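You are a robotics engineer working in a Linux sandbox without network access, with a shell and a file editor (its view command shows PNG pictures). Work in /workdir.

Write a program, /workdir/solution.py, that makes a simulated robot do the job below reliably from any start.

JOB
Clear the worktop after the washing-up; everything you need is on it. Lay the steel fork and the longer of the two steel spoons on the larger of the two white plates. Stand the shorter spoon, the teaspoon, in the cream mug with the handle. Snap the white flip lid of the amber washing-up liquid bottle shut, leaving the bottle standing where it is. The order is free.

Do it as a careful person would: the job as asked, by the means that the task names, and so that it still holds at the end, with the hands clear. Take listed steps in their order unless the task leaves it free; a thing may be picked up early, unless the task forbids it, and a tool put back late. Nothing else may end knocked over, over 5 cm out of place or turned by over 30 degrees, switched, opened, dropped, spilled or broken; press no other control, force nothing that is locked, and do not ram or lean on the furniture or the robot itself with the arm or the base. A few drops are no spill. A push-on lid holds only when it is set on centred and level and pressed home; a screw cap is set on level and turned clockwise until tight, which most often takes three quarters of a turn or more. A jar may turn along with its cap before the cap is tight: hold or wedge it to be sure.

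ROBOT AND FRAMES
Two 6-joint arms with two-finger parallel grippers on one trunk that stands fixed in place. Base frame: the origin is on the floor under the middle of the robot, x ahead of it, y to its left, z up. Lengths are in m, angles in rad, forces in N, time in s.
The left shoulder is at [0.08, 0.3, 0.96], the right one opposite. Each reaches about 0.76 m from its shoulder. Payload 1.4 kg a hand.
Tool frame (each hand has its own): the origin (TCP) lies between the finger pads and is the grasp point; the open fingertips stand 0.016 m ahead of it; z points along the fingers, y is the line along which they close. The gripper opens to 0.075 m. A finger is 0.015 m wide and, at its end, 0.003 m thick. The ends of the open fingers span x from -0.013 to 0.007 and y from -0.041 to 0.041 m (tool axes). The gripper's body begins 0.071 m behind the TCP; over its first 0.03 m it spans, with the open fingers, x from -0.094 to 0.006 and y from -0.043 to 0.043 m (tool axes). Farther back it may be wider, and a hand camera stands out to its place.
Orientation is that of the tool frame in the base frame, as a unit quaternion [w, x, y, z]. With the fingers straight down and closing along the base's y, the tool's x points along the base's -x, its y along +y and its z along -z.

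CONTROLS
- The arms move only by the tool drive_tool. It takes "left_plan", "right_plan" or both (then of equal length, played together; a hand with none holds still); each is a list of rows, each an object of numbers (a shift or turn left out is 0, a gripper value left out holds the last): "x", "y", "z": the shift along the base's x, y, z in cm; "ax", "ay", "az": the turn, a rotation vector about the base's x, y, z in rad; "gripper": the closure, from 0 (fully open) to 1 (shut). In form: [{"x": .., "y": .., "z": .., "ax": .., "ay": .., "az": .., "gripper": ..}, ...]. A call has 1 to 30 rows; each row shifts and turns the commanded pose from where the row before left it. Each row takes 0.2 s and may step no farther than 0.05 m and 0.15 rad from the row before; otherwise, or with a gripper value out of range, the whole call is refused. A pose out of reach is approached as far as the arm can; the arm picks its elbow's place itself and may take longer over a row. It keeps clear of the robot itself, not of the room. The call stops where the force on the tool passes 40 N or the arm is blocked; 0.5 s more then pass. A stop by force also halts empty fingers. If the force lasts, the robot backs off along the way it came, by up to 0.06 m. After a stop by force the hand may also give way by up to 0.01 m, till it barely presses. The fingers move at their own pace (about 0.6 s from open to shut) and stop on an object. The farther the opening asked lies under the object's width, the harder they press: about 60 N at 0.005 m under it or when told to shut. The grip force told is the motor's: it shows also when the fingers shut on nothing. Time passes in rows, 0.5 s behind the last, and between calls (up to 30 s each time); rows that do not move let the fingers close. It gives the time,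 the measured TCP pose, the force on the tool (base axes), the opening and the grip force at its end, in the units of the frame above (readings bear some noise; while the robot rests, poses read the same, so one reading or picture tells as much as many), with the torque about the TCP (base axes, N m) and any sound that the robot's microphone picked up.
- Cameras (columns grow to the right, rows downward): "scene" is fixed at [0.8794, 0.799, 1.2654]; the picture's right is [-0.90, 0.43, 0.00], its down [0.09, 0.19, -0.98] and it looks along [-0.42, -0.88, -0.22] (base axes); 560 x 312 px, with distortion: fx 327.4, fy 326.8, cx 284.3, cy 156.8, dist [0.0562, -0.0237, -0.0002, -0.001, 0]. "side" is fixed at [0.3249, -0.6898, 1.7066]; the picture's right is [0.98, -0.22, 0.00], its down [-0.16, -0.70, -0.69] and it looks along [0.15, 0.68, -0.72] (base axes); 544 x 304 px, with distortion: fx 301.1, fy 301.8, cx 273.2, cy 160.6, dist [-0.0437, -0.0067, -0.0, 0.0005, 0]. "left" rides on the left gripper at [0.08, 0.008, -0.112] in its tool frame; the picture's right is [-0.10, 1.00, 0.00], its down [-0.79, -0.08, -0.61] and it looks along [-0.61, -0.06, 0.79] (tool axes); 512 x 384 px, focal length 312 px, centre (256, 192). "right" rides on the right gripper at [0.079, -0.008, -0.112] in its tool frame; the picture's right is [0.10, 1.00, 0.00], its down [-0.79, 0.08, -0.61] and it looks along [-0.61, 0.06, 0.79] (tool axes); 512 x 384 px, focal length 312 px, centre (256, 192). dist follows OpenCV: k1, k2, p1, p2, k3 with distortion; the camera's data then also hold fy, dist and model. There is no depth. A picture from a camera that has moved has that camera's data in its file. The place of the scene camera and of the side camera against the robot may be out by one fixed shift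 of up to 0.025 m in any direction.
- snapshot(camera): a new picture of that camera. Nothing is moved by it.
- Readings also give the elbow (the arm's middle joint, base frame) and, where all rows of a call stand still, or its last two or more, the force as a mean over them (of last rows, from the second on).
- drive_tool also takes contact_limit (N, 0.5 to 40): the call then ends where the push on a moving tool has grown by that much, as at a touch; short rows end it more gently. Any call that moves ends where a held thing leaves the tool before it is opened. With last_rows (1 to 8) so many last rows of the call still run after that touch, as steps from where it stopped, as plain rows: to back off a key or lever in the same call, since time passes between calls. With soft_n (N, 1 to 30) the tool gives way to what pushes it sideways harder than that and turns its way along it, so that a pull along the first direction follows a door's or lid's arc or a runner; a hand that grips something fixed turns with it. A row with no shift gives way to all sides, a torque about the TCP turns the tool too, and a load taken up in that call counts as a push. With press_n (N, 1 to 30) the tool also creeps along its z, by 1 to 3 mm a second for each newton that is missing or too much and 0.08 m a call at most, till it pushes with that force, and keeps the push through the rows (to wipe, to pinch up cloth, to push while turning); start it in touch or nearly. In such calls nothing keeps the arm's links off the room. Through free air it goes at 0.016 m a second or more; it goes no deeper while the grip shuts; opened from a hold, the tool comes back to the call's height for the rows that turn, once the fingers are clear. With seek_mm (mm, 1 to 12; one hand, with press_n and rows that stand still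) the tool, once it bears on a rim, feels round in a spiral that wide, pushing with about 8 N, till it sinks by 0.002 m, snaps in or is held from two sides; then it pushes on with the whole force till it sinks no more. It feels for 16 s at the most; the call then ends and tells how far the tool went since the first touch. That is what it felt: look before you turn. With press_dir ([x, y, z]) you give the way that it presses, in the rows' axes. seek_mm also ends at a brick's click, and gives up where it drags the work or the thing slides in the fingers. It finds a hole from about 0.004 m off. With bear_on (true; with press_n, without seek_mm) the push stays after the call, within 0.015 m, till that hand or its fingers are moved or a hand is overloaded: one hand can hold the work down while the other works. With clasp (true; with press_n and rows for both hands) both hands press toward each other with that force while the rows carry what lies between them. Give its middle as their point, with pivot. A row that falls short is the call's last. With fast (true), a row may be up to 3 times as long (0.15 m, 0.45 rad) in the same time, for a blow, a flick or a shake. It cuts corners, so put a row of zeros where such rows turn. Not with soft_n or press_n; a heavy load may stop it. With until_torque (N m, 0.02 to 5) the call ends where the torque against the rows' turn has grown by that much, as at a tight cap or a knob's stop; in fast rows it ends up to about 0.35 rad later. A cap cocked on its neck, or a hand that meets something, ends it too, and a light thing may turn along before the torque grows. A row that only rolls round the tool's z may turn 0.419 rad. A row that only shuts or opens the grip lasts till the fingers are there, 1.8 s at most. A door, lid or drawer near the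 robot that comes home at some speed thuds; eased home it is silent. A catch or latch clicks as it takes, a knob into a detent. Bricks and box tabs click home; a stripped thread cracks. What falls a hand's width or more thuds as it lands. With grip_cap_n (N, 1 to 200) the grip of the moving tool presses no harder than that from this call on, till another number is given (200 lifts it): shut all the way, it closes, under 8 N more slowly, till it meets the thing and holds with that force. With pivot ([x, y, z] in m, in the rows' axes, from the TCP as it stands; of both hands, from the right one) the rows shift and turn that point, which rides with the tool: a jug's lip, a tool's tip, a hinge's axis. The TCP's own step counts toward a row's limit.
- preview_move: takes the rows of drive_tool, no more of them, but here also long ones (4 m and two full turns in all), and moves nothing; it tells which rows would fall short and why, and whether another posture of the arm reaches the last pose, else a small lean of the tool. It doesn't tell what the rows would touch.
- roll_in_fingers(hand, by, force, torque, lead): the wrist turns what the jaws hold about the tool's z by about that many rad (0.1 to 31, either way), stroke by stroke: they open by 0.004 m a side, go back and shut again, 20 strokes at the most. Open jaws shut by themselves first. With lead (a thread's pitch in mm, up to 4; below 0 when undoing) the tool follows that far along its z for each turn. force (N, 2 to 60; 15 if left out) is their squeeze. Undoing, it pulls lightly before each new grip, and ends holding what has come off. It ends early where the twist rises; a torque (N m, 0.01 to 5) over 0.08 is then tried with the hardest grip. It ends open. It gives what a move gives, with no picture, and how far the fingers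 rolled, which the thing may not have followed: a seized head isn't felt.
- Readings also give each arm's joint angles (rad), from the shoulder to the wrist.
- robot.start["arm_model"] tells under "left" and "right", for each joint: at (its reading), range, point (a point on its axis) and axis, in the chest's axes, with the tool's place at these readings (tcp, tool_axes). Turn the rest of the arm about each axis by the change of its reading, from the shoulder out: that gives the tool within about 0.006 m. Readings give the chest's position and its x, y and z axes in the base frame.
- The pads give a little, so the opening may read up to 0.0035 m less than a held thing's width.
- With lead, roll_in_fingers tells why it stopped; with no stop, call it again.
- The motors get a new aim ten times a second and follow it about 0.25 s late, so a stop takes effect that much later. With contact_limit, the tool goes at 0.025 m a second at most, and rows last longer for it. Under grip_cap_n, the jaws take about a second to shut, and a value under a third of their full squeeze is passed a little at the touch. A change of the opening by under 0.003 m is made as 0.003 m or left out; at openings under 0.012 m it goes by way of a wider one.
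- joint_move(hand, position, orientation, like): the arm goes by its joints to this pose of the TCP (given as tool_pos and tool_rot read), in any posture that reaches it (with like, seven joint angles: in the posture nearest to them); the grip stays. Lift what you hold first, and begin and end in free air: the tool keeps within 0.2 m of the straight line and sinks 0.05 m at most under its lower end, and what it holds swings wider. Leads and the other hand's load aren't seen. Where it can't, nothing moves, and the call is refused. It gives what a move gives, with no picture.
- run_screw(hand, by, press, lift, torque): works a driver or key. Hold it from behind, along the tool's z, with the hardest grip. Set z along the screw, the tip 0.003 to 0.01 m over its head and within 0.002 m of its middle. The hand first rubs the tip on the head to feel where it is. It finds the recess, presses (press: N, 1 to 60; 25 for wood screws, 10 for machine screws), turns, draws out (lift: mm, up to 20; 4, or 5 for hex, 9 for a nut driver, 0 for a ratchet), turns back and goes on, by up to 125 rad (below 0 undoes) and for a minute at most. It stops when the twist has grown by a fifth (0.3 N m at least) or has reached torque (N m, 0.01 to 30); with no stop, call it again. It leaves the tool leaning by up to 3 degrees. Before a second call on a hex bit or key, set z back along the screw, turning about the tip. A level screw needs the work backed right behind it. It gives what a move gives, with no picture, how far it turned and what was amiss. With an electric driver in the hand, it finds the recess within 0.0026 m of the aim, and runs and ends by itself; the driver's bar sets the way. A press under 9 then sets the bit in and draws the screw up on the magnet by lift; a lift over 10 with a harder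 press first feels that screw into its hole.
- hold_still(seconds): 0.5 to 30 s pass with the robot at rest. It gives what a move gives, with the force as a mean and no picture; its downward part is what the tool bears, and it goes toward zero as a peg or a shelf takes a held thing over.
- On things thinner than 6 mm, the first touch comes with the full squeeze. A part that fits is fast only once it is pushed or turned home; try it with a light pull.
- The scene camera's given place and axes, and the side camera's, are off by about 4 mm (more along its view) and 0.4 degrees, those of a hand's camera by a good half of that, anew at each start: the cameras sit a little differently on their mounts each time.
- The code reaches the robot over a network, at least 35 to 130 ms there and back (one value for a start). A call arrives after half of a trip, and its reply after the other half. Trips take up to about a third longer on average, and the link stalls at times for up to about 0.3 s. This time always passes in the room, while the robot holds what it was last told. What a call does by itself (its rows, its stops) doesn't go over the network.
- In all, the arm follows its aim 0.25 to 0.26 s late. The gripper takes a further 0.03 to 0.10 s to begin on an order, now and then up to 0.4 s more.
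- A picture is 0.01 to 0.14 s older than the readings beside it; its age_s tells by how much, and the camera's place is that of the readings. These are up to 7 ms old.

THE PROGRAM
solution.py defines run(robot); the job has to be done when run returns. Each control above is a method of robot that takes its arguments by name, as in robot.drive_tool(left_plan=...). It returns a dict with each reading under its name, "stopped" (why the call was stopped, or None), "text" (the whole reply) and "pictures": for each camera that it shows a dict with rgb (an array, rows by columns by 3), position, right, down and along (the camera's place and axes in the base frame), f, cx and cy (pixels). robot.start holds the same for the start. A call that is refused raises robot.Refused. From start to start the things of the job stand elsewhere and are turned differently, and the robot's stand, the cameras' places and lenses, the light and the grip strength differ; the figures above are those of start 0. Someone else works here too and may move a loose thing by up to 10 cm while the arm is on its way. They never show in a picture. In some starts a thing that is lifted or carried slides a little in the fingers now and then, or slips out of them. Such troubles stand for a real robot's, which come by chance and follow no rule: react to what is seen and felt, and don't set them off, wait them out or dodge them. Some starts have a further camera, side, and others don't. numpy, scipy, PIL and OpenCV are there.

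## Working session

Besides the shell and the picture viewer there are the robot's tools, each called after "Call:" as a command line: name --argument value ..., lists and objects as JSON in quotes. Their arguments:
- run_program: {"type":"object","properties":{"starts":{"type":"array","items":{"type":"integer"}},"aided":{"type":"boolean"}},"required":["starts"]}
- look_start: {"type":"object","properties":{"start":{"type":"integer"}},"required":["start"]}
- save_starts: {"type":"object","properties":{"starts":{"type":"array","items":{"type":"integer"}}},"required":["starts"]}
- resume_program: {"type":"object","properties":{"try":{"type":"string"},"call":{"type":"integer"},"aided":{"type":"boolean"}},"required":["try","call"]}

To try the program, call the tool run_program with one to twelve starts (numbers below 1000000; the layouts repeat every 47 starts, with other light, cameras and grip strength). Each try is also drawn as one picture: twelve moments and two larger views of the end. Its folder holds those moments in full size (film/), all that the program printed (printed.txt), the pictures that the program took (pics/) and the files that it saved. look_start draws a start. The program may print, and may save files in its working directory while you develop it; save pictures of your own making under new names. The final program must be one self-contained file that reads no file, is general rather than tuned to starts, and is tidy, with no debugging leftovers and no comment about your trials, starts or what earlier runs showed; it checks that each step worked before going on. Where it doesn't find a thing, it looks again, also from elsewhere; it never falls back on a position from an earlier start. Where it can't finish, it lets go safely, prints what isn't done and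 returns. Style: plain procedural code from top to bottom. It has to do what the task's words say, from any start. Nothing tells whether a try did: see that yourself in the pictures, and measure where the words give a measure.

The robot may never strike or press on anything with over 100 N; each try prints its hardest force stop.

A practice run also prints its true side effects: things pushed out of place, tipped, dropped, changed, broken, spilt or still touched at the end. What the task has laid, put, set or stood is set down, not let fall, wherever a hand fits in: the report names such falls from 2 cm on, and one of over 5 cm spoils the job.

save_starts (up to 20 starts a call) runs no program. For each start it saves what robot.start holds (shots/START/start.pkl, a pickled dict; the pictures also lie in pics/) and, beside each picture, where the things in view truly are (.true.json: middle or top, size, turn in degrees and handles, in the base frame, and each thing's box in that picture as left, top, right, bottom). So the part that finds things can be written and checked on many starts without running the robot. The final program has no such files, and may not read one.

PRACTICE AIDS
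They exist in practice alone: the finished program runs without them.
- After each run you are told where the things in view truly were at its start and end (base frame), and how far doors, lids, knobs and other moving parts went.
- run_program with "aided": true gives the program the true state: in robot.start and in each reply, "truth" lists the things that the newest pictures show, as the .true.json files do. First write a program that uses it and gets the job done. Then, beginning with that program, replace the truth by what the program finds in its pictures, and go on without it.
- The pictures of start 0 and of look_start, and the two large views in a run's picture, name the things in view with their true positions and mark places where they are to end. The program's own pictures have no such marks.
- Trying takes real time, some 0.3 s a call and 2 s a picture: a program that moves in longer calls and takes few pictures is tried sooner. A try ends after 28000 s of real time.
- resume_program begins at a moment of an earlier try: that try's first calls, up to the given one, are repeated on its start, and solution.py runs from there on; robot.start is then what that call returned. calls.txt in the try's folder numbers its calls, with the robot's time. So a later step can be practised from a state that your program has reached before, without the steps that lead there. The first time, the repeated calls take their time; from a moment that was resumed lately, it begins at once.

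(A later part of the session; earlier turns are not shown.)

```bash
cd /workdir && cat src/p1_arm.py
```

```text
"""Clear the worktop: fork and spoon onto the dinner plate, teaspoon into the mug, flip lid shut.

The arms' readings are some degrees off, so every hand-camera picture is tied to the earlier ones
by the speckle of the worktop, and all poses are corrected by what those ties tell.
"""
import cv2
import numpy as np
from scipy import ndimage
from scipy.optimize import least_squares
from scipy.spatial.transform import Rotation

HANDS = ("left", "right")
SIDE = {"left": 1.0, "right": -1.0}
JOINTS = [0, 1, 3, 4, 5, 6]
REST_POSTURE = np.array([0.0, 0.14, 2.065, 0.935, 1.57, 0.0])
JOINT_OFFSETS = np.radians([0.4, 0.3, 0.4, 3.0, 2.0, 2.2])
UP = np.array([0.0, 0.0, 1.0])
TOP = 0.9
FULL_WIDTH = 0.075
FINGERTIP = np.array([0.002, 0.0, 0.016])


# ---------------------------------------------------------------- geometry

def turn(vector):
    """Rotation matrices from rotation vectors."""
    vector = np.asarray(vector, float)
    return Rotation.from_rotvec(vector.reshape(-1, 3)).as_matrix().reshape(vector.shape + (3,))


def turn_vector(matrix):
    return Rotation.from_matrix(matrix).as_rotvec()


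def apply(matrix, vector):
    return np.einsum("...ij,...j->...i", matrix, vector)


def norm(vector):
    return np.linalg.norm(vector, axis=-1)


def level(angle):
    """Level unit vectors with the given headings."""
    return np.stack([np.cos(angle), np.sin(angle), np.zeros_like(angle)], -1)


def heading(vector):
    return np.arctan2(vector[..., 1], vector[..., 0])


def wrap(angle):
    return (angle + np.pi) % (2 * np.pi) - np.pi


def cross_matrix(vector):
    return np.cross(np.eye(3), vector[..., None, :])


def combinations(*choices):
    return [grid.ravel() for grid in np.meshgrid(*choices, indexing="ij")]


def frame(place, axes=np.eye(3)):
    """Frames, as 4 x 4 matrices, from their places and axes."""
    shape = np.broadcast_shapes(np.shape(place)[:-1], axes.shape[:-2])
    frames = np.tile(np.eye(4), shape + (1, 1))
    frames[..., :3, :3], frames[..., :3, 3] = axes, place
    return frames


def parts(frames):
    return frames[..., :3, 3], frames[..., :3, :3]


def carried(frames, points):
    """Where a list of points, given in a frame's own axes, lies for each of the frames."""
    return apply(frames[..., None, :3, :3], points) + frames[..., None, :3, 3]


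def raised(frames, height):
    return frame(height * UP) @ frames


def backed(frames, distance):
    return frames @ frame(-distance * UP)


def tool_axes(ahead, tilt, bank=0.0):
    """Tool orientation with the camera behind, the fingers tilted ahead and banked to the left."""
    ahead, tilt, bank = np.broadcast_arrays(ahead, tilt, bank)
    return (turn(ahead[..., None] * UP) @ turn(bank[..., None] * [1.0, 0, 0])
            @ turn(tilt[..., None] * [0, -1.0, 0]) @ np.diag([-1.0, 1.0, -1.0]))


# ---------------------------------------------------------------- the arms

def read_pose(readings, hand):
    w, x, y, z = readings[hand + "_tool_rot"]
    return np.array(readings[hand + "_tool_pos"]), Rotation.from_quat([x, y, z, w]).as_matrix()


def picture_axes(picture):
    axes = np.column_stack([picture["right"], picture["down"], picture["along"]])
    return Rotation.from_matrix(axes).as_matrix()


def forward(arm, joints):
    """Tool place and axes, and a point and the axis of each joint, at the given joint readings."""
    axes, shift, points, pins = np.eye(3), np.zeros(joints.shape[:-1] + (3,)), [], []
    for k, (point, pin) in enumerate(zip(arm["points"], arm["pins"])):
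        points.append(axes @ point + shift)
        axes = axes @ turn((joints[..., k, None] - arm["at"][k]) * pin)
        pins.append(axes @ pin)
        shift = points[-1] - axes @ point
    return axes @ arm["tcp"] + shift, axes @ arm["axes"], np.stack(points, -2), np.stack(pins, -2)


def link_angles(arm, place, axes):
    """Closed-form angles between the links for a tool pose."""
    upper, fore, short = arm["lengths"]
    wrist = place + axes @ arm["wrist"]
    swing = heading(wrist - arm["points"][0])
    out, fingers = level(swing), axes[..., 2]
    pitch = np.arctan2(-fingers[..., 2], (fingers * out).sum(-1))
    yaw = np.arcsin(np.clip((fingers * level(swing + np.pi / 2)).sum(-1), -1, 1))
    normal = np.sin(pitch)[..., None] * out + np.cos(pitch)[..., None] * UP
    roll = np.arctan2((axes[..., 1] * normal).sum(-1), -(axes[..., 0] * normal).sum(-1))
    reach = ((wrist - arm["points"][0]) * out).sum(-1) - arm["offset"] - short * np.cos(pitch)
    rise = wrist[..., 2] - arm["points"][1, 2] + short * np.sin(pitch)
    bend = np.arccos(np.clip((reach**2 + rise**2 - upper**2 - fore**2) / (2 * upper * fore), -1, 1))
    lift = np.arctan2(-rise, reach) - np.arctan2(fore * np.sin(bend), upper + fore * np.cos(bend))
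    return np.stack([swing, lift, bend, pitch - lift - bend, yaw, roll], -1)


def describe_arm(start, hand):
    model, chest = start["arm_model"][hand], np.array(start["chest position"])
    points, pins = np.array(model["point"])[JOINTS] + chest, np.array(model["axis"])[JOINTS]
    arm = {"at": np.array(model["at"])[JOINTS], "range": np.array(model["range"])[JOINTS],
           "points": points, "pins": pins / norm(pins)[:, None], "tcp": model["tcp"] + chest,
           "axes": Rotation.from_matrix(np.transpose(model["tool_axes"])).as_matrix()}
    wrist = points[5] + pins[5] * ((points[4] - points[5]) @ pins[5])
    arm["wrist"] = (wrist - arm["tcp"]) @ arm["axes"]
    arm["lengths"] = norm(np.array([points[2], points[3], wrist]) - points[1:4])
    arm["offset"] = norm((points[1] - points[0])[:2])
    arm["angles"] = link_angles(arm, arm["tcp"], arm["axes"])
    nudged = link_angles(arm, *forward(arm, arm["at"] + 0.05 * np.eye(6))[:2])
    arm["signs"] = np.sign(np.diag(nudged - arm["angles"]))
    arm["rest_shifts"] = joint_modes(arm, REST_POSTURE)[0][:3]
    place, axes = read_pose(start, hand)
    picture = start["pictures"][hand]
    arm["camera"] = (picture["position"] - place) @ axes
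    arm["camera_axes"] = axes.T @ picture_axes(picture)
    return arm


def inverse(arm, place, axes):
    """Joint readings for a read tool pose, and the angle left to the nearest limit."""
    angles = link_angles(arm, place, axes)
    joints = arm["at"] + arm["signs"] * (angles - arm["angles"])
    slack = np.minimum(joints - arm["range"][:, 0], arm["range"][:, 1] - joints).min(-1)
    return joints, np.minimum(slack, 0.5 * (angles[..., 2] - 0.05))


def joint_modes(arm, joints):
    """Shift and turn of the tool by typical joint offsets and by the joints' sag under weight."""
    place, axes, points, pins = forward(arm, joints)
    moves = np.concatenate([np.cross(pins, place[..., None, :] - points), pins], -1)
    moves = np.swapaxes(moves, -1, -2)
    hand = place + axes @ (0.85 * arm["wrist"])
    lever = np.cross(pins, hand[..., None, :] - points)[..., None, :, 2]
    return np.concatenate([moves * JOINT_OFFSETS, 0.03 * moves * lever], -1), axes


def error_modes(arm, joints):
    """Shift and turn of the tool by one standard deviation of each fault that an arm may have.
    The arm is set up so that its joints' faults leave the tool's place right in the rest posture."""
    moves, axes = joint_modes(arm, joints)
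    moves[..., :3, :] -= arm["rest_shifts"]
    none = np.zeros_like(axes)
    return np.concatenate([moves, np.concatenate([0.002 * axes, none], -2),
                           np.concatenate([none, 0.005 * axes], -2),
                           np.concatenate([none + 0.0015 * np.eye(3), none], -2)], -1)


def local_error(joints, others):
    """Covariance of the part of the error that only similar postures share."""
    likeness = np.exp(-0.5 * (norm(joints[..., None, :] - others) / 0.6) ** 2)
    return likeness[..., None] * np.repeat([0.0008, 0.003], 3) ** 2


def pose_error(job, hand, joints):
    """Expected shift and turn from the read tool pose to the true one."""
    arm = job["arms"][hand]
    if "faults" not in arm:
        return np.zeros_like(joints)
    local = (local_error(joints, arm["postures"]) * arm["weights"]).sum(-2)
    return error_modes(arm, joints) @ arm["faults"] + local


def true_tool(job, hand, joints):
    place, axes = forward(job["arms"][hand], joints)[:2]
    error = pose_error(job, hand, joints)
    return frame(place + error[..., :3], turn(error[..., 3:]) @ axes)


def joints_for(job, hand, tools):
    """Joint readings that bring the tool truly to the given frames, and their slack."""
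    arm, (place, axes) = job["arms"][hand], parts(tools)
    joints, slack = inverse(arm, place, axes)
    for _ in range(2):
        error = pose_error(job, hand, joints)
        joints, slack = inverse(arm, place - error[..., :3], turn(-error[..., 3:]) @ axes)
    return joints, slack


def joints_now(job, hand):
    return inverse(job["arms"][hand], *read_pose(job["now"], hand))[0]


def tool_now(job, hand):
    return true_tool(job, hand, joints_now(job, hand))


def drive(job, hand, rows, **limits):
    """Play rows for one hand; tell whether they ran to their end."""
    for first in range(0, len(rows), 30):
        job["now"] = job["robot"].drive_tool(**{hand + "_plan": rows[first:first + 30]}, **limits)
        if job["now"]["stopped"]:
            return False
    return True


def follow(job, hand, path, step=0.03, **limits):
    """Drive along a dense path of joint readings, in even rows of at most the given step."""
    arm = job["arms"][hand]
    places, axes = forward(arm, path)[:2]
    turns = norm(turn_vector(axes[1:] @ np.swapaxes(axes[:-1], 1, 2)))
    effort = np.r_[0, np.cumsum(np.maximum(norm(np.diff(places, axis=0)), turns / 4) + 1e-9)]
    marks = np.linspace(0, effort[-1], int(effort[-1] / step) + 2)
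    places, axes = forward(arm, np.column_stack([np.interp(marks, effort, j) for j in path.T]))[:2]
    steps = np.hstack([100 * np.diff(places, axis=0),
                       turn_vector(axes[1:] @ np.swapaxes(axes[:-1], 1, 2))])
    rows = [dict(zip(("x", "y", "z", "ax", "ay", "az"), row)) for row in steps.tolist()]
    return drive(job, hand, rows, **limits)


def straight(first, last, count):
    """Frames along the straight way between two frames."""
    (here, facing), (place, axes) = parts(first), parts(last)
    share = np.linspace(0, 1, count)[:, None]
    return frame(here + share * (place - here), turn(share * turn_vector(axes @ facing.T)) @ facing)


def move_through(job, hand, tools, step=0.02, **limits):
    """Drive the tool straight from one true frame to the next."""
    ways = [straight(*ends, 20)[1:] for ends in zip([tool_now(job, hand), *tools], tools)]
    path = np.vstack([joints_now(job, hand), joints_for(job, hand, np.concatenate(ways))[0]])
    return follow(job, hand, path, step, **limits)


def shift(job, hand, offset, step=0.01, **limits):
    """Shift the commanded pose without turning it."""
    count = int(norm(offset) / step) + 1
    return drive(job, hand, [dict(zip("xyz", (100 * offset / count).tolist()))] * count, **limits)


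def settle(job, hand, place, within=0.0015):
    """Make up for what the soft joints have left of the way to a true place."""
    for _ in range(3):
        rest = place - parts(tool_now(job, hand))[0]
        if norm(rest) < within or norm(rest) > 0.03:
            break
        shift(job, hand, rest)


def set_width(job, hand, width, **limits):
    drive(job, hand, [{"gripper": 1 - width / FULL_WIDTH}, {}], **limits)
    return job["now"][hand + "_width"]
```

```bash
cd /workdir && cat src/p2_views.py src/p3_solids.py
```

```text
# ---------------------------------------------------------------- pictures and their true poses

MAP_CORNER = np.array([0.26, -0.8])
MAP_SIZE = (0.6, 1.6)
PATCH = 20
FINGER_CORNERS = np.array([[0.007, -0.001, 0.018], [0.007, 0.004, 0.018], [-0.013, 0.0, 0.018],
                           [0.01, 0.022, -0.045], [0.01, 0.024, -0.07], [0.01, -0.001, -0.07],
                           [-0.09, -0.001, -0.04]])


def project(view, points):
    seen = (points - view["place"].astype(points.dtype)) @ view["axes"].astype(points.dtype)
    return view["centre"] + view["f"] * seen[..., :2] / np.maximum(seen[..., 2:], 1e-3)


def rays(view, pixels):
    flat = (np.asarray(pixels, float) - view["centre"]) / view["f"]
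    return np.concatenate([flat, np.ones_like(flat[..., :1])], -1) @ view["axes"].T


def onto_level(view, pixels, height):
    ways = rays(view, pixels)
    return view["place"] + ways * (height - view["place"][2]) / ways[..., 2:]


def sample(image, pixels):
    """Bilinear values of an image at any array of pixels, zero outside it."""
    flat = np.asarray(pixels, np.float32).reshape(-1, 2)
    padded = np.concatenate([flat, np.zeros((-len(flat) % 1024, 2), np.float32)])
    values = cv2.remap(image, padded.reshape(-1, 1024, 2), None, cv2.INTER_LINEAR)
    return values.reshape(len(padded), -1)[:len(flat)].reshape(pixels.shape[:-1] + image.shape[2:])


def map_points(height, cell):
    """A level grid of points over the worktop."""
    cells = np.indices([round(size / cell) for size in MAP_SIZE]).transpose(1, 2, 0)
    flat = MAP_CORNER + cell * cells
    return np.dstack([flat, np.full(flat.shape[:2], height)]).astype(np.float32)


def free_of_fingers(arm, view, width):
    """Mask of the pixels that the hand's own fingers leave free."""
    mask = np.full(view["rgb"].shape[:2], 255, np.uint8)
    mounted = dict(view, place=arm["camera"], axes=arm["camera_axes"])
    for side in (-1, 1):
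        corners = project(mounted, (FINGER_CORNERS + [0, width / 2, 0]) * [1, side, 1])
        cv2.fillConvexPoly(mask, cv2.convexHull(corners.astype(np.int32)), 0)
    mask[290:] = 0
    return cv2.erode(mask, np.ones((11, 11), np.uint8))


def speckle(view):
    """The worktop's fine texture as seen from above, in millimetre cells; zero where unseen."""
    points = map_points(TOP, 0.001)
    pixels = project(view, points)
    shade = sample(view["shade"], pixels)
    coarseness = ((points - view["place"]) ** 2).sum(-1) / (view["place"][2] - TOP) / view["f"]
    bare = (sample(view["free"], pixels) == 255) & (coarseness < 0.003)
    if bare.any():
        bare &= cv2.GaussianBlur(shade, (0, 0), 2) < np.percentile(shade[bare], 20) + 0.55
    bare = cv2.erode(bare.astype(np.uint8), np.ones((15, 15), np.uint8))
    grain = cv2.GaussianBlur(shade, (0, 0), 0.8) - cv2.GaussianBlur(shade, (0, 0), 3)
    view["speckle"] = (np.clip(800 * grain, -120, 120) * bare).astype(np.int8)
    view["patches"] = cv2.blur(255 * bare, (2 * PATCH, 2 * PATCH))[::25, ::25] > 180


def match_speckle(new, old, reach):
    """Pixels of two views that show the same spots of the worktop."""
    cells, wide = [], PATCH + reach
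    for i, j in 25 * np.argwhere(new["patches"] & old["patches"]):
        area = old["speckle"][max(i - wide, 0):i + wide + 1, max(j - wide, 0):j + wide + 1]
        if area.shape != (2 * wide + 1,) * 2:
            continue
        area = area.astype(np.float32)
        patch = new["speckle"][i - PATCH:i + PATCH + 1, j - PATCH:j + PATCH + 1].astype(np.float32)
        fit = cv2.matchTemplate(area, patch, cv2.TM_CCORR)
        fit /= np.linalg.norm(patch) * np.linalg.norm(area[reach:-reach, reach:-reach]) + 1
        u, v = np.unravel_index(fit.argmax(), fit.shape)
        if not (0 < u < 2 * reach and 0 < v < 2 * reach):
            continue
        peak, before, after = fit[u, v], fit[[u - 1, u], [v, v - 1]], fit[[u + 1, u], [v, v + 1]]
        fit[max(u - 4, 0):u + 5, max(v - 4, 0):v + 5] = 0
        if peak > max(0.3, 1.5 * fit.max()):
            fine = 0.5 * (before - after) / (before + after - 2 * peak - 1e-9)
            cells.append([[i, j], [i + u - reach + fine[0], j + v - reach + fine[1]]])
    spots = np.insert(MAP_CORNER + 0.001 * np.reshape(cells, (-1, 2, 2)), 2, TOP, axis=2)
    return project(new, spots[:, 0]), project(old["mapped"], spots[:, 1])


def place_camera(job, view):
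    arm = job["arms"][view["hand"]]
    axes = turn(view["error"][3:]) @ view["read"][1]
    view["tool"] = view["read"][0] + view["error"][:3]
    view["place"], view["axes"] = view["tool"] + axes @ arm["camera"], axes @ arm["camera_axes"]


def tie_equations(first, second, pixels, others):
    """Misfit of matched pixels, in standard deviations, and its slope by both views' errors."""
    spots = onto_level(first, pixels, TOP)
    ways, seen = spots - first["place"], (spots - second["place"]) @ second["axes"]
    lens = np.dstack([np.tile(np.eye(2), (len(seen), 1, 1)), -seen[:, :2] / seen[:, 2:]])
    lens = second["f"] / seen[:, 2, None, None] * lens @ second["axes"].T
    along = lens @ (np.eye(3) - (ways / ways[:, 2:])[:, :, None] * UP)
    slope = np.dstack([along, -along @ cross_matrix(spots - first["tool"]),
                       -lens, lens @ cross_matrix(spots - second["tool"])])
    noise = 0.35 * np.hypot(1, norm(ways) / norm(seen))[:, None]
    return (project(second, spots) - others) / noise, slope / noise[:, :, None]


def error_prior(job):
    """Inverse covariance of the errors of all views."""
    views = job["views"]
    modes, joints = (np.array([view[key] for view in views]) for key in ("modes", "joints"))
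    same_arm = np.array([[a["hand"] == b["hand"] for b in views] for a in views])
    shared = np.einsum("aik,bjk->abij", modes, modes)
    shared += local_error(joints, joints)[..., None] * np.eye(6)
    cover = (shared * same_arm[..., None, None]).transpose(0, 2, 1, 3).reshape(6 * len(views), -1)
    return np.linalg.inv(cover + np.diag(np.tile(np.repeat([0.0005, 0.002], 3) ** 2, len(views))))


def adjust(job):
    """Fit the errors of all views to their ties, and each arm's faults to those errors."""
    views, prior = job["views"], error_prior(job)
    errors = np.concatenate([view["error"] for view in views])
    for tolerance in (30, 10, 4, 2):
        normal, pull = prior.copy(), prior @ errors
        for a, b, pixels, others in job["ties"]:
            misfit, slope = tie_equations(views[a], views[b], pixels, others)
            weighted = (slope / (1 + (norm(misfit) / tolerance) ** 2)[:, None, None]).reshape(-1, 12)
            both = np.r_[6 * a:6 * a + 6, 6 * b:6 * b + 6]
            normal[np.ix_(both, both)] += weighted.T @ slope.reshape(-1, 12)
            pull[both] += weighted.T @ misfit.ravel()
        errors = errors - np.linalg.solve(normal, pull)
        for view, error in zip(views, errors.reshape(-1, 6)):
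            view["error"] = error
            place_camera(job, view)
    weights = (prior @ errors).reshape(-1, 6)
    for hand, arm in job["arms"].items():
        own = [k for k, view in enumerate(views) if view["hand"] == hand]
        if own:
            arm["postures"], arm["weights"] = np.array([views[k]["joints"] for k in own]), weights[own]
            arm["faults"] = sum(weights[k] @ views[k]["modes"] for k in own)


def sort_colours(job, view):
    """Masks of the colours that things are known by, judged against the worktop's colour."""
    tones = np.log(cv2.GaussianBlur(view["rgb"].astype(np.float32), (0, 0), 1) + 10)
    bare = map_points(TOP, 0.025)[view["patches"]]
    known = job["arms"][view["hand"]].setdefault("tones", [])
    if len(bare):
        known.append(np.median(sample(tones, project(view, bare)), axis=0))
    red, light, blue = np.moveaxis(tones - np.median(known or [[4.5] * 3], axis=0), -1, 0)
    red, yellow = red - light, light - blue
    masks = {"bare": (light < 0.3) & (np.abs(red) < 0.08) & (np.abs(yellow) < 0.12),
             "white": light > 0.55,
             "cream": (light > -0.2) & (np.abs(red - 0.03) < 0.08) & (np.abs(yellow - 0.26) < 0.14),
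             "amber": (red > 0.11) & (yellow > 0.35),
             "teal": (red < -0.2) & (np.abs(yellow) < 0.2)}
    view.update({name: np.uint8(mask) * view["free"] for name, mask in masks.items()})


def look(job, hand):
    """Take a picture with a hand's camera and work out from where it was truly taken."""
    picture, arm = job["robot"].snapshot(camera=hand)["pictures"][hand], job["arms"][hand]
    axes = picture_axes(picture) @ arm["camera_axes"].T
    read = (picture["position"] - axes @ arm["camera"], axes)
    joints, rgb = inverse(arm, *read)[0], np.ascontiguousarray(picture["rgb"], np.uint8)
    view = {"hand": hand, "rgb": rgb, "read": read, "joints": joints, "f": float(picture["f"]),
            "centre": np.float32([picture["cx"] - 0.5, picture["cy"] - 0.5]),
            "shade": np.log(cv2.cvtColor(rgb, cv2.COLOR_RGB2GRAY).astype(np.float32) + 10),
            "modes": error_modes(arm, joints), "error": pose_error(job, hand, joints)}
    view["free"] = free_of_fingers(arm, view, job["now"][hand + "_width"])
    place_camera(job, view)
    speckle(view)
    views, tied = job["views"], 0
    overlaps = [(view["patches"] & old["patches"]).sum() for old in views]
    for k in np.argsort(overlaps)[::-1][:8]:
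        pixels, others = match_speckle(view, views[k], 28)
        if len(pixels) >= 4 and tied < 4:
            job["ties"].append((len(views), k, pixels, others))
            tied += 1
    views.append(view)
    adjust(job)
    speckle(view)
    sort_colours(job, view)
    view["mapped"] = {key: view[key] for key in ("place", "axes", "centre", "f")}
    return view



# ---------------------------------------------------------------- finding plate, mug and bottles

PLATE_RADIUS, PLATE_RIM = 0.135, 0.024
MUG_RADIUS, MUG_RIM, MUG_FLOOR = 0.04, 0.096, 0.007
BOTTLE_SECTIONS = [(0.015, 0.038, 0.026), (0.115, 0.038, 0.026), (0.128, 0.038, 0.026),
                   (0.14, 0.037, 0.025), (0.156, 0.032, 0.022), (0.172, 0.021, 0.016)]
# Colour of each thing and points of its silhouette: angle from the side that faces the camera
# in degrees, height, and the long and the short radius there.
SILHOUETTES = {
    "plate": ("white", [(a, PLATE_RIM, PLATE_RADIUS, PLATE_RADIUS) for a in range(0, 360, 10)]),
    "mug": ("cream", [(a, MUG_RIM, MUG_RADIUS, MUG_RADIUS) for a in range(90, 271, 20)]
            + [(a, z, MUG_RADIUS, MUG_RADIUS) for a in (-80, 80) for z in (0.015, 0.04, 0.06, 0.085)]
            + [(a, 0.003, 0.038, 0.038) for a in range(-60, 61, 20)]),
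    "bottle": ("amber", [(a, *section) for a in (-90, 90) for section in BOTTLE_SECTIONS]
               + [(a, 0.004, 0.037, 0.025) for a in (-40, 0, 40)])}
MUG_HANDLE = np.array([[0.058, 0, 0.03], [0.07, 0, 0.045], [0.072, 0, 0.06], [0.06, 0, 0.078]])
SPRAY_LABEL = np.array([[0.055 * np.sin(a), -0.029 * np.cos(a), z] for a in np.linspace(-1, 1, 7)
                        for z in (0.012, 0.022, 0.055, 0.094)])


def climb(score, starts, steps, rounds):
    """Improve each of several parameter sets by trying steps in one or two parameters at a time."""
    moves = np.stack(combinations(*[[0, -1, 1] if step else [0] for step in steps]), -1)
    moves = moves[np.abs(moves).sum(-1) <= 2] * steps
    for _ in range(rounds):
        tried = starts[:, None] + moves
        scores = score(tried.reshape(-1, len(steps))).reshape(len(starts), -1)
        starts = tried[np.arange(len(starts)), scores.argmax(-1)]
        if not scores.argmax(-1).any():
            break
    return starts, scores.max(-1)


def laid_at(points, poses):
    """Points of a thing at poses of x, y, heading, lift and slope, in the base frame."""
    x, y, facing, lift, slope = (np.float32(column).reshape(column.shape + (1,) * (points.ndim - 1))
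                                 for column in np.moveaxis(poses, -1, 0))
    along, across, height = np.moveaxis(np.float32(points), -1, 0)
    cos, sin = np.cos(facing), np.sin(facing)
    return np.stack([x + along * cos - across * sin, y + along * sin + across * cos,
                     TOP + lift + height + slope * along], -1)


def colour_share(views, colour, points):
    """How often each point is seen in a colour, near views counting most; 0 where none sees it."""
    total, weight = 0, 1.0
    for view in views:
        pixels, nearness = project(view, points), norm(points - np.float32(view["place"])) ** -2
        total += nearness * sample(view[colour], pixels)
        weight += nearness * sample(view["free"], pixels)
    return total / weight


def silhouette_scores(views, name, poses, band):
    """How much of a thing's silhouette has its colour inside and not outside, at each pose."""
    colour, silhouette = SILHOUETTES[name]
    angle, height, long, short = np.transpose(silhouette)
    middles, total, weight = laid_at(height[:, None] * UP, poses), 0, 1.0
    for view in views:
        sight = view["place"] - middles[:, :1]
        out = heading(sight) + np.radians(angle)
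        radius = np.hypot(long * np.cos(out - poses[:, 2:3]), short * np.sin(out - poses[:, 2:3]))
        inner, outer = (project(view, middles + (radius + step)[..., None] * level(out))
                        for step in (-band, band))
        seen = (sample(view["free"], inner) & sample(view["free"], outer) == 255) / norm(sight) ** 2
        total += seen * (sample(view[colour], inner) / 255 - sample(view[colour], outer) / 255)
        weight += seen
    return (total / weight).mean(-1)


def poses_near(near, reach, facings):
    """Poses on a centimetre grid within reach of a place."""
    spots = map_points(TOP, 0.01).reshape(-1, 3)[:, :2]
    spots = spots[norm(spots - near[:2]) < reach]
    pick, facing = combinations(np.arange(len(spots)), facings)
    return np.column_stack([spots[pick], facing, np.zeros((len(pick), 2))])


def refine_solid(views, name, poses):
    """The best poses near the given ones, and their scores."""
    for band in (0.006, 0.003, 0.002):
        steps = band / 3 * np.array([1, 1, 100 * (name == "bottle"), 0, 0])
        poses, scores = climb(lambda tried: silhouette_scores(views, name, tried, band), poses, steps, 8)
    return poses, scores


def find_solid(views, name, near, reach):
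    """The pose within reach of a place at which a thing's silhouette fits best, and its score."""
    poses = poses_near(near, reach, np.radians([0, 60, 120] if name == "bottle" else [0]))
    best = np.argsort(-silhouette_scores(views, name, poses, 0.01))[:8]
    poses, scores = refine_solid(views, name, poses[best])
    return poses[scores.argmax()], scores.max()


def find_mug_handle(views, mug):
    """The places round the mug that its handle may take up, as far as the views tell."""
    poses = mug + np.linspace(0, 2 * np.pi, 48, endpoint=False)[:, None] * [0, 0, 1, 0, 0]
    handles = laid_at(MUG_HANDLE, poses)
    shares = colour_share(views, "cream", handles).mean(-1)
    return handles[shares >= 0.8 * shares.max(), -1]


def find_spray(views):
    """Pose of the spray bottle, known by its teal label, and its score."""
    def scores_at(tried):
        return colour_share(views, "teal", laid_at(SPRAY_LABEL, tried)).mean(-1)
    poses = poses_near(np.zeros(2), 2.0, np.radians([-135, -90, -45]))
    poses, scores = climb(scores_at, poses[[scores_at(poses).argmax()]], [0.003, 0.003, 0.1, 0, 0], 8)
    return poses[0], scores[0]
```

```bash
cd /workdir && cat src/p4_cutlery.py src/p5_ways.py
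```

```text
# ---------------------------------------------------------------- finding the cutlery

# Place along the piece, half width and height over the worktop, in millimetres, handle first.
SPOON_PROFILE = np.array([
    [-94.5, 3.5, 3], [-88, 6.3, 2.5], [-68, 6, 2], [-40, 5.4, 6], [-15, 4, 10.7], [12, 3, 15],
    [29, 3.7, 15.7], [34, 6, 14.5], [39, 12.5, 13], [47, 17.4, 11.4], [61, 20, 10.8],
    [75, 17.6, 11.3], [87, 12, 12.4], [94.5, 3.5, 13]])
FORK_PROFILE = np.array([
    [-97, 3.5, 3], [-92, 5.8, 2.7], [-72, 5.7, 2.4], [-45, 5, 5.8], [-16, 4, 9], [7, 3, 11.3],
    [16, 3.9, 11.2], [24, 7.5, 10], [35, 11.5, 7.3], [48, 12.5, 3], [60, 12.5, 1.8],
    [70, 12.3, 4.5], [84, 11.8, 12.8], [97, 11.3, 20.5]])
PROFILES = {"fork": FORK_PROFILE * 0.001, "spoon": SPOON_PROFILE * 0.001,
            "teaspoon": SPOON_PROFILE * 0.00074}


def edge_field(view, blur):
    """Strength times doubled direction of the picture's edges, and whether each pixel is free."""
    if blur not in view.setdefault("edges", {}):
        rows, columns = np.gradient(cv2.GaussianBlur(view["shade"], (0, 0), 0.7))
        free = np.float32(view["free"] == 255)
        grain = cv2.medianBlur(cv2.convertScaleAbs(np.hypot(rows, columns), alpha=4000), 31) / 4000
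        scale = free / (columns**2 + rows**2 + np.float32(np.clip(0.006 + 2.5 * grain, 0, 0.05)) ** 2)
        field = np.dstack([(rows**2 - columns**2) * scale, -2 * rows * columns * scale, free])
        view["edges"][blur] = cv2.GaussianBlur(field, (0, 0), blur)
    return view["edges"][blur]


def edge_support(views, strokes, blur):
    """How well the pictures show an edge along each stroke, from -1 to 1; 0 where none sees it."""
    total, weight = 0, 0.05
    for view in views:
        ends = project(view, strokes)
        x, y = np.moveaxis(ends[..., 1, :] - ends[..., 0, :], -1, 0)
        field = sample(edge_field(view, blur), 0.5 * (ends[..., 0, :] + ends[..., 1, :]))
        total += (x * x - y * y) * field[..., 0] + 2 * x * y * field[..., 1]
        weight += (x * x + y * y) * field[..., 2]
    return total / weight


def outline(profile):
    """Short strokes along both sides of a piece of cutlery, those of the handle first."""
    along = np.r_[np.linspace(profile[0, 0], profile[6, 0], 15)[:-1],
                  np.interp(np.linspace(6, 13, 15), np.arange(14), profile[:, 0])]
    side = np.column_stack([np.interp(along, profile[:, 0], column) for column in profile.T])
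    sides = np.stack([side, side * [1, -1, 1]], 1)
    return np.stack([sides[:-1], sides[1:]], 2).reshape(-1, 2, 3)


def piece_scores(views, name, poses, blur):
    """How well both the handle and the head of a piece show at each pose."""
    strokes, scores = outline(PROFILES[name]), []
    for some in np.array_split(poses, len(poses) // 2000 + 1):
        both = edge_support(views, laid_at(strokes, some), blur).reshape(len(some), 2, -1).mean(-1)
        scores.append(0.5 * (both.min(-1) + both.mean(-1)))
    return np.concatenate(scores)


def surround(name, margin):
    """Points all round a piece of cutlery."""
    side = PROFILES[name] + [0, margin, 0]
    side[[0, -1]] += [[-margin, -margin, 0], [margin, -margin, 0]]
    return np.vstack([side, side * [1, -1, 1]])


def apartness(views, name, poses, ground):
    """How far the ground shows round a piece at each pose and not in its place, from 0 to 1."""
    around, within = (colour_share(views, ground, laid_at(points, poses)).mean(-1)
                      for points in (surround(name, 0.008), PROFILES[name] * [1, 0, 1]))
    return np.clip((around - within) / 0.4, 0, 1)


def handle_spots(views, near, reach, lift, ground):
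    """Places and headings, seen from above, where edges on the ground run one way for a stretch."""
    points = map_points(TOP + 0.006 + lift, 0.003)
    total, weight = 0, 1.0
    for view in views:
        pixels = project(view, points)
        field = sample(edge_field(view, 1.5), pixels)
        edge = field[..., 0] + 1j * field[..., 1]
        ahead = onto_level(view, pixels + level(np.angle(edge) / 2)[..., :2], points[0, 0, 2])
        nearness = norm(points - view["place"]) ** -2
        total += nearness * np.abs(edge) * np.exp(2j * heading(ahead - points))
        weight += nearness * field[..., 2]
    fused = ndimage.gaussian_filter(total / weight, 1.5) * (norm(points[..., :2] - near[:2]) < reach)
    fused *= ndimage.uniform_filter(colour_share(views, ground, points), 13)
    best = np.argsort(-np.abs(fused), axis=None)[:min(2500, (np.abs(fused) > 0.06).sum() + 1)]
    return points.reshape(-1, 3)[best], np.angle(fused).ravel()[best] / 2


def refine_piece(views, name, poses, aloft):
    """The best poses near the given ones, and their scores; a piece off the worktop may also slope."""
    for blur, step in ((3.0, 0.003), (1.5, 0.0015), (0.6, 0.0007)):
        steps = step * np.array([1, 1, 14, aloft, 14 * aloft])
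        poses, scores = climb(lambda tried: piece_scores(views, name, tried, blur), poses, steps, 6)
    return poses, scores


def find_piece(views, name, near, reach, lift=0.0):
    """The pose within reach of a place at which a piece's outline fits best, and its score."""
    ground = "white" if lift else "bare"
    spots, ways = handle_spots(views, near, reach, lift, ground)
    pick, flip, swing = combinations(np.arange(len(spots)), [0, np.pi], np.radians([-8, 0, 8]))
    facing = ways[pick] + flip + swing
    middles = spots[pick] + 0.45 * PROFILES[name][-1, 0] * level(facing)
    poses = np.column_stack([middles[:, :2], facing, np.full_like(facing, lift), 0 * facing])
    scores = piece_scores(views, name, poses, 3.0) * (0.5 + apartness(views, name, poses, ground))
    poses, starts = poses[np.argsort(-scores)], []
    while len(poses) and len(starts) < 24:
        starts.append(poses[0])
        apart = norm(poses[:, :2] - poses[0, :2]) + 0.05 * np.abs(wrap(poses[:, 2] - poses[0, 2]))
        poses = poses[apart > 0.025]
    poses, scores = refine_piece(views, name, np.array(starts), lift > 0)
    scores *= apartness(views, name, poses, ground)
    global DBG; DBG = poses, scores
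    return poses[scores.argmax()], scores.max()


# ---------------------------------------------------------------- keeping clear of things

# Balls that cover the hand: x, y and z in the tool's frame, and the radius.
FINGER_BALLS = np.array([[0.001, 0.001, 0.01, 0.005], [-0.003, 0.0, -0.002, 0.009],
                         [-0.01, 0.001, -0.02, 0.016], [-0.008, 0.008, -0.046, 0.02],
                         [-0.04, 0.004, -0.046, 0.02], [-0.074, 0.002, -0.048, 0.018]])
HAND_BALLS = np.array([[x, y, -0.078, 0.022] for x in (-0.012, -0.044, -0.076) for y in (-0.03, 0.03)]
                      + [[-0.044, 0, -0.125, 0.034], [-0.044, 0, -0.166, 0.04],
                         [0.085, 0, -0.118, 0.025], [0.04, 0, -0.115, 0.014]])
LINK_RADIUS = 0.044
NARROW = 0.026
# Upright posts and tubes that cover each thing: x and y in its own frame, height of the top,
# outer and inner radius.
POSTS = {"plate": [[0, 0, PLATE_RIM, PLATE_RADIUS, 0.09]], "mug": [[0, 0, MUG_RIM, MUG_RADIUS, 0.034]],
         "bottle": [[0, 0, 0.17, 0.04, 0], [0, 0, 0.235, 0.022, 0]],
         "spray": [[-0.028, 0, 0.17, 0.032, 0], [0, 0, 0.27, 0.032, 0], [0.03, 0, 0.27, 0.032, 0]],
         **{name: [[x, 0, z + 0.001, y, 0] for x, y, z in outline(profile)[::2, 1]]
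            for name, profile in PROFILES.items()}}


def piece_frame(poses):
    """Frames of pieces at poses of x, y, heading, lift and slope."""
    x, y, facing, lift, slope = np.moveaxis(poses, -1, 0)
    axes = turn(facing[..., None] * UP) @ turn(slope[..., None] * [0, -1.0, 0])
    return frame(np.stack([x, y, TOP + lift], -1), axes)


def post_gaps(job, points, skip):
    """Distance of each point from the nearest of all known things but some."""
    gaps = np.full(points.shape[:-1], 1.0)
    for name, thing in job["things"].items():
        own = np.array(POSTS[name])
        near = norm(points[..., :2] - thing["pose"][:2]) < 0.25
        near &= (points[..., 2] < TOP + own[:, 2].max() + 0.12) & (name not in skip)
        handle = [[*place, 0.018, 0] for place in thing.get("handle", [])]
        posts = np.array([*np.column_stack([laid_at(own[:, :3], thing["pose"]), own[:, 3:]]), *handle])
        away = points[near][:, None] - posts[:, :3]
        out = norm(away[..., :2])
        aside = out - np.clip(out, posts[:, 4], posts[:, 3])
        gaps[near] = np.minimum(gaps[near], np.hypot(aside, np.maximum(away[..., 2], 0)).min(-1))
    return gaps


def clearance(job, hand, joints, width, skip=(), load=None):
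    """Least gap that an arm and its load, a piece's name and frame in the hand, leave to the
    worktop and to things. An arm that works on the skipped things may bring its fingertips down."""
    fingers = (FINGER_BALLS + [0, width / 2, 0, 0])[:, None] * [[1, 1, 1, 1], [1, -1, 1, 1]]
    balls = np.vstack([fingers.reshape(-1, 4), HAND_BALLS])
    if load:
        profile = PROFILES[load[0]]
        piece = np.column_stack([carried(load[1], profile * [1, 0, 1]), 0.8 * profile[:, 1]])
        balls = np.vstack([piece, balls])
    tools, points = true_tool(job, hand, joints), forward(job["arms"][hand], joints)[2]
    links = np.concatenate([np.linspace(points[..., 2, :], points[..., 3, :], 5, axis=-2),
                            points[..., 4:5, :]], -2)
    centres = np.concatenate([carried(tools, balls[:, :3]), links], -2)
    radii = np.r_[balls[:, 3], [LINK_RADIUS] * 6]
    heights = (centres[..., 2] - TOP - radii)[..., -(len(HAND_BALLS) + 12) if skip else 0:]
    return np.minimum((post_gaps(job, centres, skip) - radii).min(-1), heights.min(-1))


def strain(job, hand, tools, *body):
    """How near each tool frame is to the arm's limits and to things; infinite where too near."""
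    joints, slack = joints_for(job, hand, tools)
    costs, within = np.full(slack.shape, np.inf), slack > 0.04
    if within.any():
        batches = np.array_split(joints[within], within.sum() // 500 + 1)
        gaps = np.concatenate([clearance(job, hand, some, *body) for some in batches])
        costs[within] = np.where(gaps > 0.004, 0.03 / slack[within] + 0.012 / (gaps + 1e-9), np.inf)
    return costs


def station(job, hand, swing, reach, height, tilt, twist=0.0):
    """Tool frames by swing away from the robot's middle, reach, height over the worktop, tilt and
    twist of the fingers, the angles in degrees."""
    swing, reach, height, tilt, twist = np.broadcast_arrays(swing, reach, height, tilt, twist)
    ahead = SIDE[hand] * np.radians(swing)
    place = reach[..., None] * level(ahead) + (TOP + height[..., None]) * UP
    twisted = turn(-SIDE[hand] * np.radians(twist)[..., None] * UP)
    return frame(job["arms"][hand]["points"][0] * [1, 1, 0] + place,
                 tool_axes(ahead, np.radians(tilt)) @ twisted)


def travel(job, hand, tool, load=None):
    """Go to a tool frame through free air, by a detour if need be; tell whether it got there."""
    first, last = joints_now(job, hand), joints_for(job, hand, tool)[0]
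    swing, reach, height = combinations(np.arange(-55, 40, 15), [0.2, 0.3, 0.42], [0.12, 0.2, 0.28])
    vias, slack = joints_for(job, hand, station(job, hand, swing, reach, height, 280 * height - 18))
    vias[:, 5] = 0.5 * (first[5] + last[5])
    vias = np.vstack([0.5 * (first + last), vias[slack > 0.04]])
    paths = np.concatenate([np.linspace(first, vias, 12, axis=1), np.linspace(vias, last, 12, axis=1)], 1)
    gaps = clearance(job, hand, paths, job["now"][hand + "_width"], (), load)
    costs = norm(np.diff(paths, axis=1)).sum(-1) + (np.maximum(0.035 - gaps, 0) ** 2).sum(-1) / 0.025**2
    costs[gaps.min(-1) < min(0.005, gaps[0, 0] - 0.002)] = np.inf
    return np.isfinite(costs.min()) and follow(job, hand, paths[costs.argmin()], 0.02 if load else 0.03)


def park(job, hand):
    """Take a hand out of the way, clear of the worktop."""
    rest = station(job, hand, 35, 0.2, 0.15, 20)
    if norm(parts(tool_now(job, hand) - rest)[0]) > 0.03:
        travel(job, hand, rest)


def look_at(job, hand, points, others=(), load=None):
    """Take a picture that shows the points well, from another place than the other views."""
    arm = job["arms"][hand]
    bearing = SIDE[hand] * np.degrees(heading(points.mean(0) - arm["points"][0]))
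    swing, reach, height, tilt = combinations(
        np.clip(bearing + np.arange(-24, 25, 8), -50, 35), np.arange(0.2, 0.58, 0.06),
        np.arange(0.1, 0.33, 0.04), np.arange(10, 85, 10))
    tools = station(job, hand, swing, reach, height, tilt)
    mounted = dict(job["views"][0], place=arm["camera"], axes=arm["camera_axes"])
    width = job["now"][hand + "_width"]
    free = cv2.blur(free_of_fingers(arm, mounted, width), (31, 31), borderType=cv2.BORDER_CONSTANT)
    shown = sample(free, project(mounted, carried(np.linalg.inv(tools), points))).mean(-1) / 255
    eyes = carried(tools, arm["camera"][None])[:, 0]
    sight = eyes - points.mean(0)
    costs = 6 * (1 - shown) + 3 * np.maximum(norm(sight), 0.22) - sight[:, 2] / norm(sight)
    for view in others:
        costs += 1.5 * np.exp(-(norm(eyes - view["place"]) / 0.08) ** 2)
    costs += strain(job, hand, tools, width, (), load)
    travel(job, hand, tools[costs.argmin()], load)
    return look(job, hand)
```

```bash
cd /workdir && cat src/p6_things.py src/p7_handling.py src/p8_lid.py
```

```text
# ---------------------------------------------------------------- knowing where things are

# Stations from which each hand looks the worktop over.
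SURVEY = [(22, 0.22, 0.165, 16, 0), (-6, 0.22, 0.165, 16, 0), (-34, 0.25, 0.175, 18, 0),
          (-36, 0.29, 0.22, 33, 25), (-10, 0.25, 0.22, 33, 0), (18, 0.26, 0.22, 33, -20)]
MIDDLE = np.array([0.5, 0.0])


def survey(job):
    """Look the whole worktop over with both hands and return the views."""
    first = len(job["views"])
    for hand in HANDS:
        set_width(job, hand, 0)
        for settings in SURVEY:
            travel(job, hand, station(job, hand, *settings))
            look(job, hand)
        park(job, hand)
    return job["views"][first:]


def note(job, name, views, near=MIDDLE, reach=1.0, lift=0.0):
    """Search the views for a thing near a place, note its pose and tell whether it was found."""
    if name in PROFILES:
        pose, score = find_piece(views, name, near, reach, lift)
    elif name == "spray":
        pose, score = find_spray(views)
    else:
        pose, score = find_solid(views, name, near, reach)
    print("note", name, pose.round(3), round(float(score), 2))
    if score < (0.35 if name in PROFILES else 0.22):
        return False
    job["things"][name] = {"pose": pose, "views": list(views)}
    if name == "mug":
        job["things"][name]["handle"] = find_mug_handle(views, pose)
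    return True


def landmarks(name, pose):
    """Points that a view of the whole thing shows."""
    if name in PROFILES:
        return laid_at(outline(PROFILES[name])[::2, 0], pose)
    angle, height, radius = np.transpose(SILHOUETTES[name][1])[:3]
    return laid_at(radius[:, None] * level(np.radians(angle + 180) - pose[2]) + height[:, None] * UP, pose)


def confirm(job, name, view):
    """Tell whether a new view shows a thing where it was noted, and if so refine its pose."""
    thing = job["things"][name]
    views, pose = thing["views"] + [view], thing["pose"]
    if name in PROFILES:
        pose = refine_piece(views, name, pose[None], pose[3] > 0)[0][0]
        score = edge_support([view], laid_at(outline(PROFILES[name]), pose), 1.5).mean()
    else:
        pose = refine_solid(views, name, pose[None])[0][0]
        score = silhouette_scores([view], name, pose[None], 0.004)[0] / 1.5
    seen = sample(view["free"], project(view, landmarks(name, pose))).mean() / 255
    print("confirm", name, (pose - thing["pose"]).round(4), round(float(seen), 2), round(float(score / (seen + 1e-6)), 2))
    if seen < 0.15 or score < 0.3 * seen:
        return False
    thing.update(pose=pose, views=views)
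    return True


def find_again(job, hand, name, near, load=None):
    """Search for a thing that has left its place, with ever more views, and tell if it was found."""
    del job["things"][name]
    views, around = [], level(np.linspace(0, 2 * np.pi, 12, endpoint=False))
    for attempt in range(4):
        views.append(look_at(job, hand, np.r_[near[:2], TOP] + 0.13 * around, views, load))
        if attempt and note(job, name, views, near, 0.22):
            return True
    return False


def check_place(job, hand, name, load=None):
    """Look at a thing afresh, and search for it if it has been moved."""
    pose = job["things"][name]["pose"]
    view = look_at(job, hand, landmarks(name, pose), load=load)
    return confirm(job, name, view) or find_again(job, hand, name, pose, load)


def begin(robot):
    """Set up what the program knows and draw both hands back and up from the worktop's edge."""
    job = {"robot": robot, "now": robot.start, "views": [], "ties": [], "things": {},
           "arms": {hand: describe_arm(robot.start, hand) for hand in HANDS}}
    for hand in HANDS:
        way = parts(tool_now(job, hand))[0] - job["arms"][hand]["points"][0]
        swing = SIDE[hand] * np.degrees(heading(way))
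        move_through(job, hand, [station(job, hand, swing, 0.2, 0.13, 10)], 0.03)
        park(job, hand)
    return job


# ---------------------------------------------------------------- handling the cutlery

# Places along each handle where it may be pinched, the best first.
GRIP_AT = {"fork": [-0.014, -0.034, 0.004], "spoon": [-0.01, -0.032, 0.014], "teaspoon": [-0.028]}
HOVER, CARRY = 0.075, 0.043


def grasps(name):
    """Tool frames, in a piece's frame, that pinch its handle with the fingertips on the worktop,
    and how awkward each is."""
    along, flip, tilt, bank = combinations(GRIP_AT[name], [0, np.pi], np.radians(np.arange(-30, 41, 10)),
                                           np.radians([-22, -15, -8, 0, 8, 15, 22]))
    axes, profile = tool_axes(flip, tilt, bank), PROFILES[name]
    pinches = np.column_stack([along, 0 * along, np.interp(along, profile[:, 0], profile[:, 2])])
    tips = pinches - pinches[:, 2:] * axes[..., 2] / axes[:, 2:, 2]
    awkward = 1.5 * tilt**2 + 15 * bank**2 + 25 * np.abs(along - along[0])
    return frame(tips - axes @ FINGERTIP, axes), awkward


def crowding(job, name, frames, skip):
    """How near a piece comes to other things in each frame; infinite where too near."""
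    profile = PROFILES[name]
    gaps = (post_gaps(job, carried(frames, profile * [1, 0, 0]), skip) - profile[:, 1]).min(-1)
    return np.where(gaps > 0.006, 0.008 / (gaps + 1e-9), np.inf)


def plate_goals(job, name):
    """Frames of a piece over the plate and lying on it beside its middle, and their costs."""
    facing, aside = combinations(np.radians(np.arange(0, 360, 15)), [-0.036, -0.024, 0.024, 0.036])
    middles = job["things"]["plate"]["pose"][:2] + aside[:, None] * level(facing + np.pi / 2)[:, :2]
    ends = piece_frame(np.column_stack([middles, facing, 0.0125 + 0.14 * np.abs(aside), 0 * aside - 0.03]))
    return raised(ends, CARRY - 0.016), ends, 40 * np.abs(aside) + crowding(job, name, ends, (name, "plate"))


def mug_goals(job, name):
    """Frames of a piece hanging over the mug and standing in it, and their costs."""
    facing, lean = combinations(np.radians(np.arange(90, 271, 10)), np.radians([0, 8, 15, 22]))
    axes = turn(facing[:, None] * UP) @ turn((np.pi / 2 - lean)[:, None] * [0, 1.0, 0])
    foot = np.r_[job["things"]["mug"]["pose"][:2], TOP] - axes @ (PROFILES[name][-1] * [1, 0, 0.7])
    aside = 0.045 * np.tan(lean)[:, None] * level(facing)
    return (frame(foot + (MUG_RIM + 0.018) * UP, axes),
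            frame(foot + aside + (MUG_FLOOR + 0.005) * UP, axes), 6 * (lean - 0.15) ** 2)


def goal_costs(job, hand, name, grasp, goals, start):
    """The cost of bringing a piece, held by a grasp, from a tool frame to each of its goals."""
    overs, ends, costs = goals
    way = joints_for(job, hand, overs @ grasp)[0] - joints_for(job, hand, start)[0]
    return (costs + 0.2 * norm(way) + 0.5 * strain(job, hand, overs @ grasp, 0, (name,))
            + strain(job, hand, ends @ grasp, NARROW, (name,)))


def plans(job, name, goals):
    """Pairs of hand and grasp that can take a piece, and the cost of each for every goal."""
    (choices, awkward), pairs, costs = grasps(name), [None], [goals[2] + np.inf]
    tools = piece_frame(job["things"][name]["pose"]) @ choices
    lifted = raised(tools, CARRY)
    for hand in HANDS:
        taking = awkward + strain(job, hand, tools, NARROW, (name,))
        taking += 0.3 * strain(job, hand, backed(tools, HOVER), FULL_WIDTH)
        taking += 0.3 * strain(job, hand, lifted, 0, (name,))
        for k in np.argsort(taking)[:min(90, np.isfinite(taking).sum())]:
            pairs.append((hand, choices[k]))
            costs.append(taking[k] + goal_costs(job, hand, name, choices[k], goals, lifted[k]))
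    return pairs, np.array(costs)


# ---------------------------------------------------------------- the flip lid

CAP_RADIUS, CAP_FOOT, CAP_TOP, LID_THICKNESS = 0.0157, 0.1845, 0.1955, 0.008


def cap_shift(view, bottle):
    """By how much, across the line of sight, a view shows the cap off its noted place, and how well."""
    towards = heading(view["place"][:2] - bottle[:2])
    shoulder = np.hypot(0.021 * np.sin(towards - bottle[2]), 0.016 * np.cos(towards - bottle[2]))
    arc = CAP_RADIUS * level(np.radians([-75, -40, -12, 12, 40, 75]))
    strokes = [pair + z * UP for pair in np.stack([arc[:-1], arc[1:]], 1) for z in (CAP_FOOT, CAP_TOP)]
    for side in (-1, 1):
        for line in ([[0, side * CAP_RADIUS, CAP_FOOT], [0, side * CAP_RADIUS, CAP_TOP]],
                     [[0, side * shoulder, 0.172], [0, side * 0.0112, CAP_FOOT - 0.001]]):
            points = np.linspace(*line, 4)
            strokes.extend(np.stack([points[:-1], points[1:]], 1))
    probes = np.array([[[0.011, y, CAP_FOOT + z] for z in (-0.004, 0.004)] for y in (-0.007, 0, 0.007)])
    aside, lift = combinations(np.arange(-0.012, 0.0121, 0.0005), np.arange(-0.01, 0.0101, 0.0005))
    shifts = aside[:, None] * level(towards + np.pi / 2) + lift[:, None] * UP
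    poses = np.column_stack([bottle[:2] + shifts[:, :2], 0 * lift + towards, lift, 0 * lift])
    amber = sample(view["amber"], project(view, laid_at(probes, poses))).mean(1) @ [1, -1] / 255
    scores = 0.7 * edge_support([view], laid_at(np.array(strokes), poses), 1.0).mean(-1) + 0.3 * amber
    return shifts[scores.argmax()], scores.max()


def lid_scores(view, cap, settings):
    """How well a view shows the lid's silhouette at each setting of shutting direction and angle."""
    hinges = frame(cap, turn(settings[:, :1] * UP)) @ frame([-CAP_RADIUS, 0, 0])
    lids = hinges @ frame(np.zeros(3), turn(settings[:, 1:] * [0, -1.0, 0])) @ frame([CAP_RADIUS, 0, 0])
    ring = level(np.linspace(0, 2 * np.pi, 25))
    eyes = carried(np.linalg.inv(lids), view["place"][None])[:, 0]
    outer = (eyes @ (ring[:-1] + ring[1:]).T > 0) != (eyes[:, 2:] > 0)
    rims = CAP_RADIUS * np.stack([ring[:-1], ring[1:]], 1) + LID_THICKNESS * outer[..., None, None] * UP
    strokes = carried(lids[:, None], rims)
    clear = strokes[..., 2].mean(-1) > cap[2] + 0.004
    return (edge_support([view], strokes, 1.0) * clear).sum(-1) / clear.sum(-1)


def read_lid(views, bottle):
    """The direction in which the lid shuts, the angle at which it stands, and how sure that is."""
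    settings = np.radians(np.column_stack(combinations(np.arange(0, 360, 6), np.arange(0, 131, 5))))
    scores, count = np.zeros(len(settings)), 0
    for view in views:
        offset, fit = cap_shift(view, bottle)
        if fit > 0.4:
            scores += lid_scores(view, np.r_[bottle[:2], TOP + CAP_TOP] + offset, settings)
            count += 1
    global DBG; DBG = settings, scores / max(count, 1)
    return *settings[scores.argmax()], scores.max() / max(count, 1)
```

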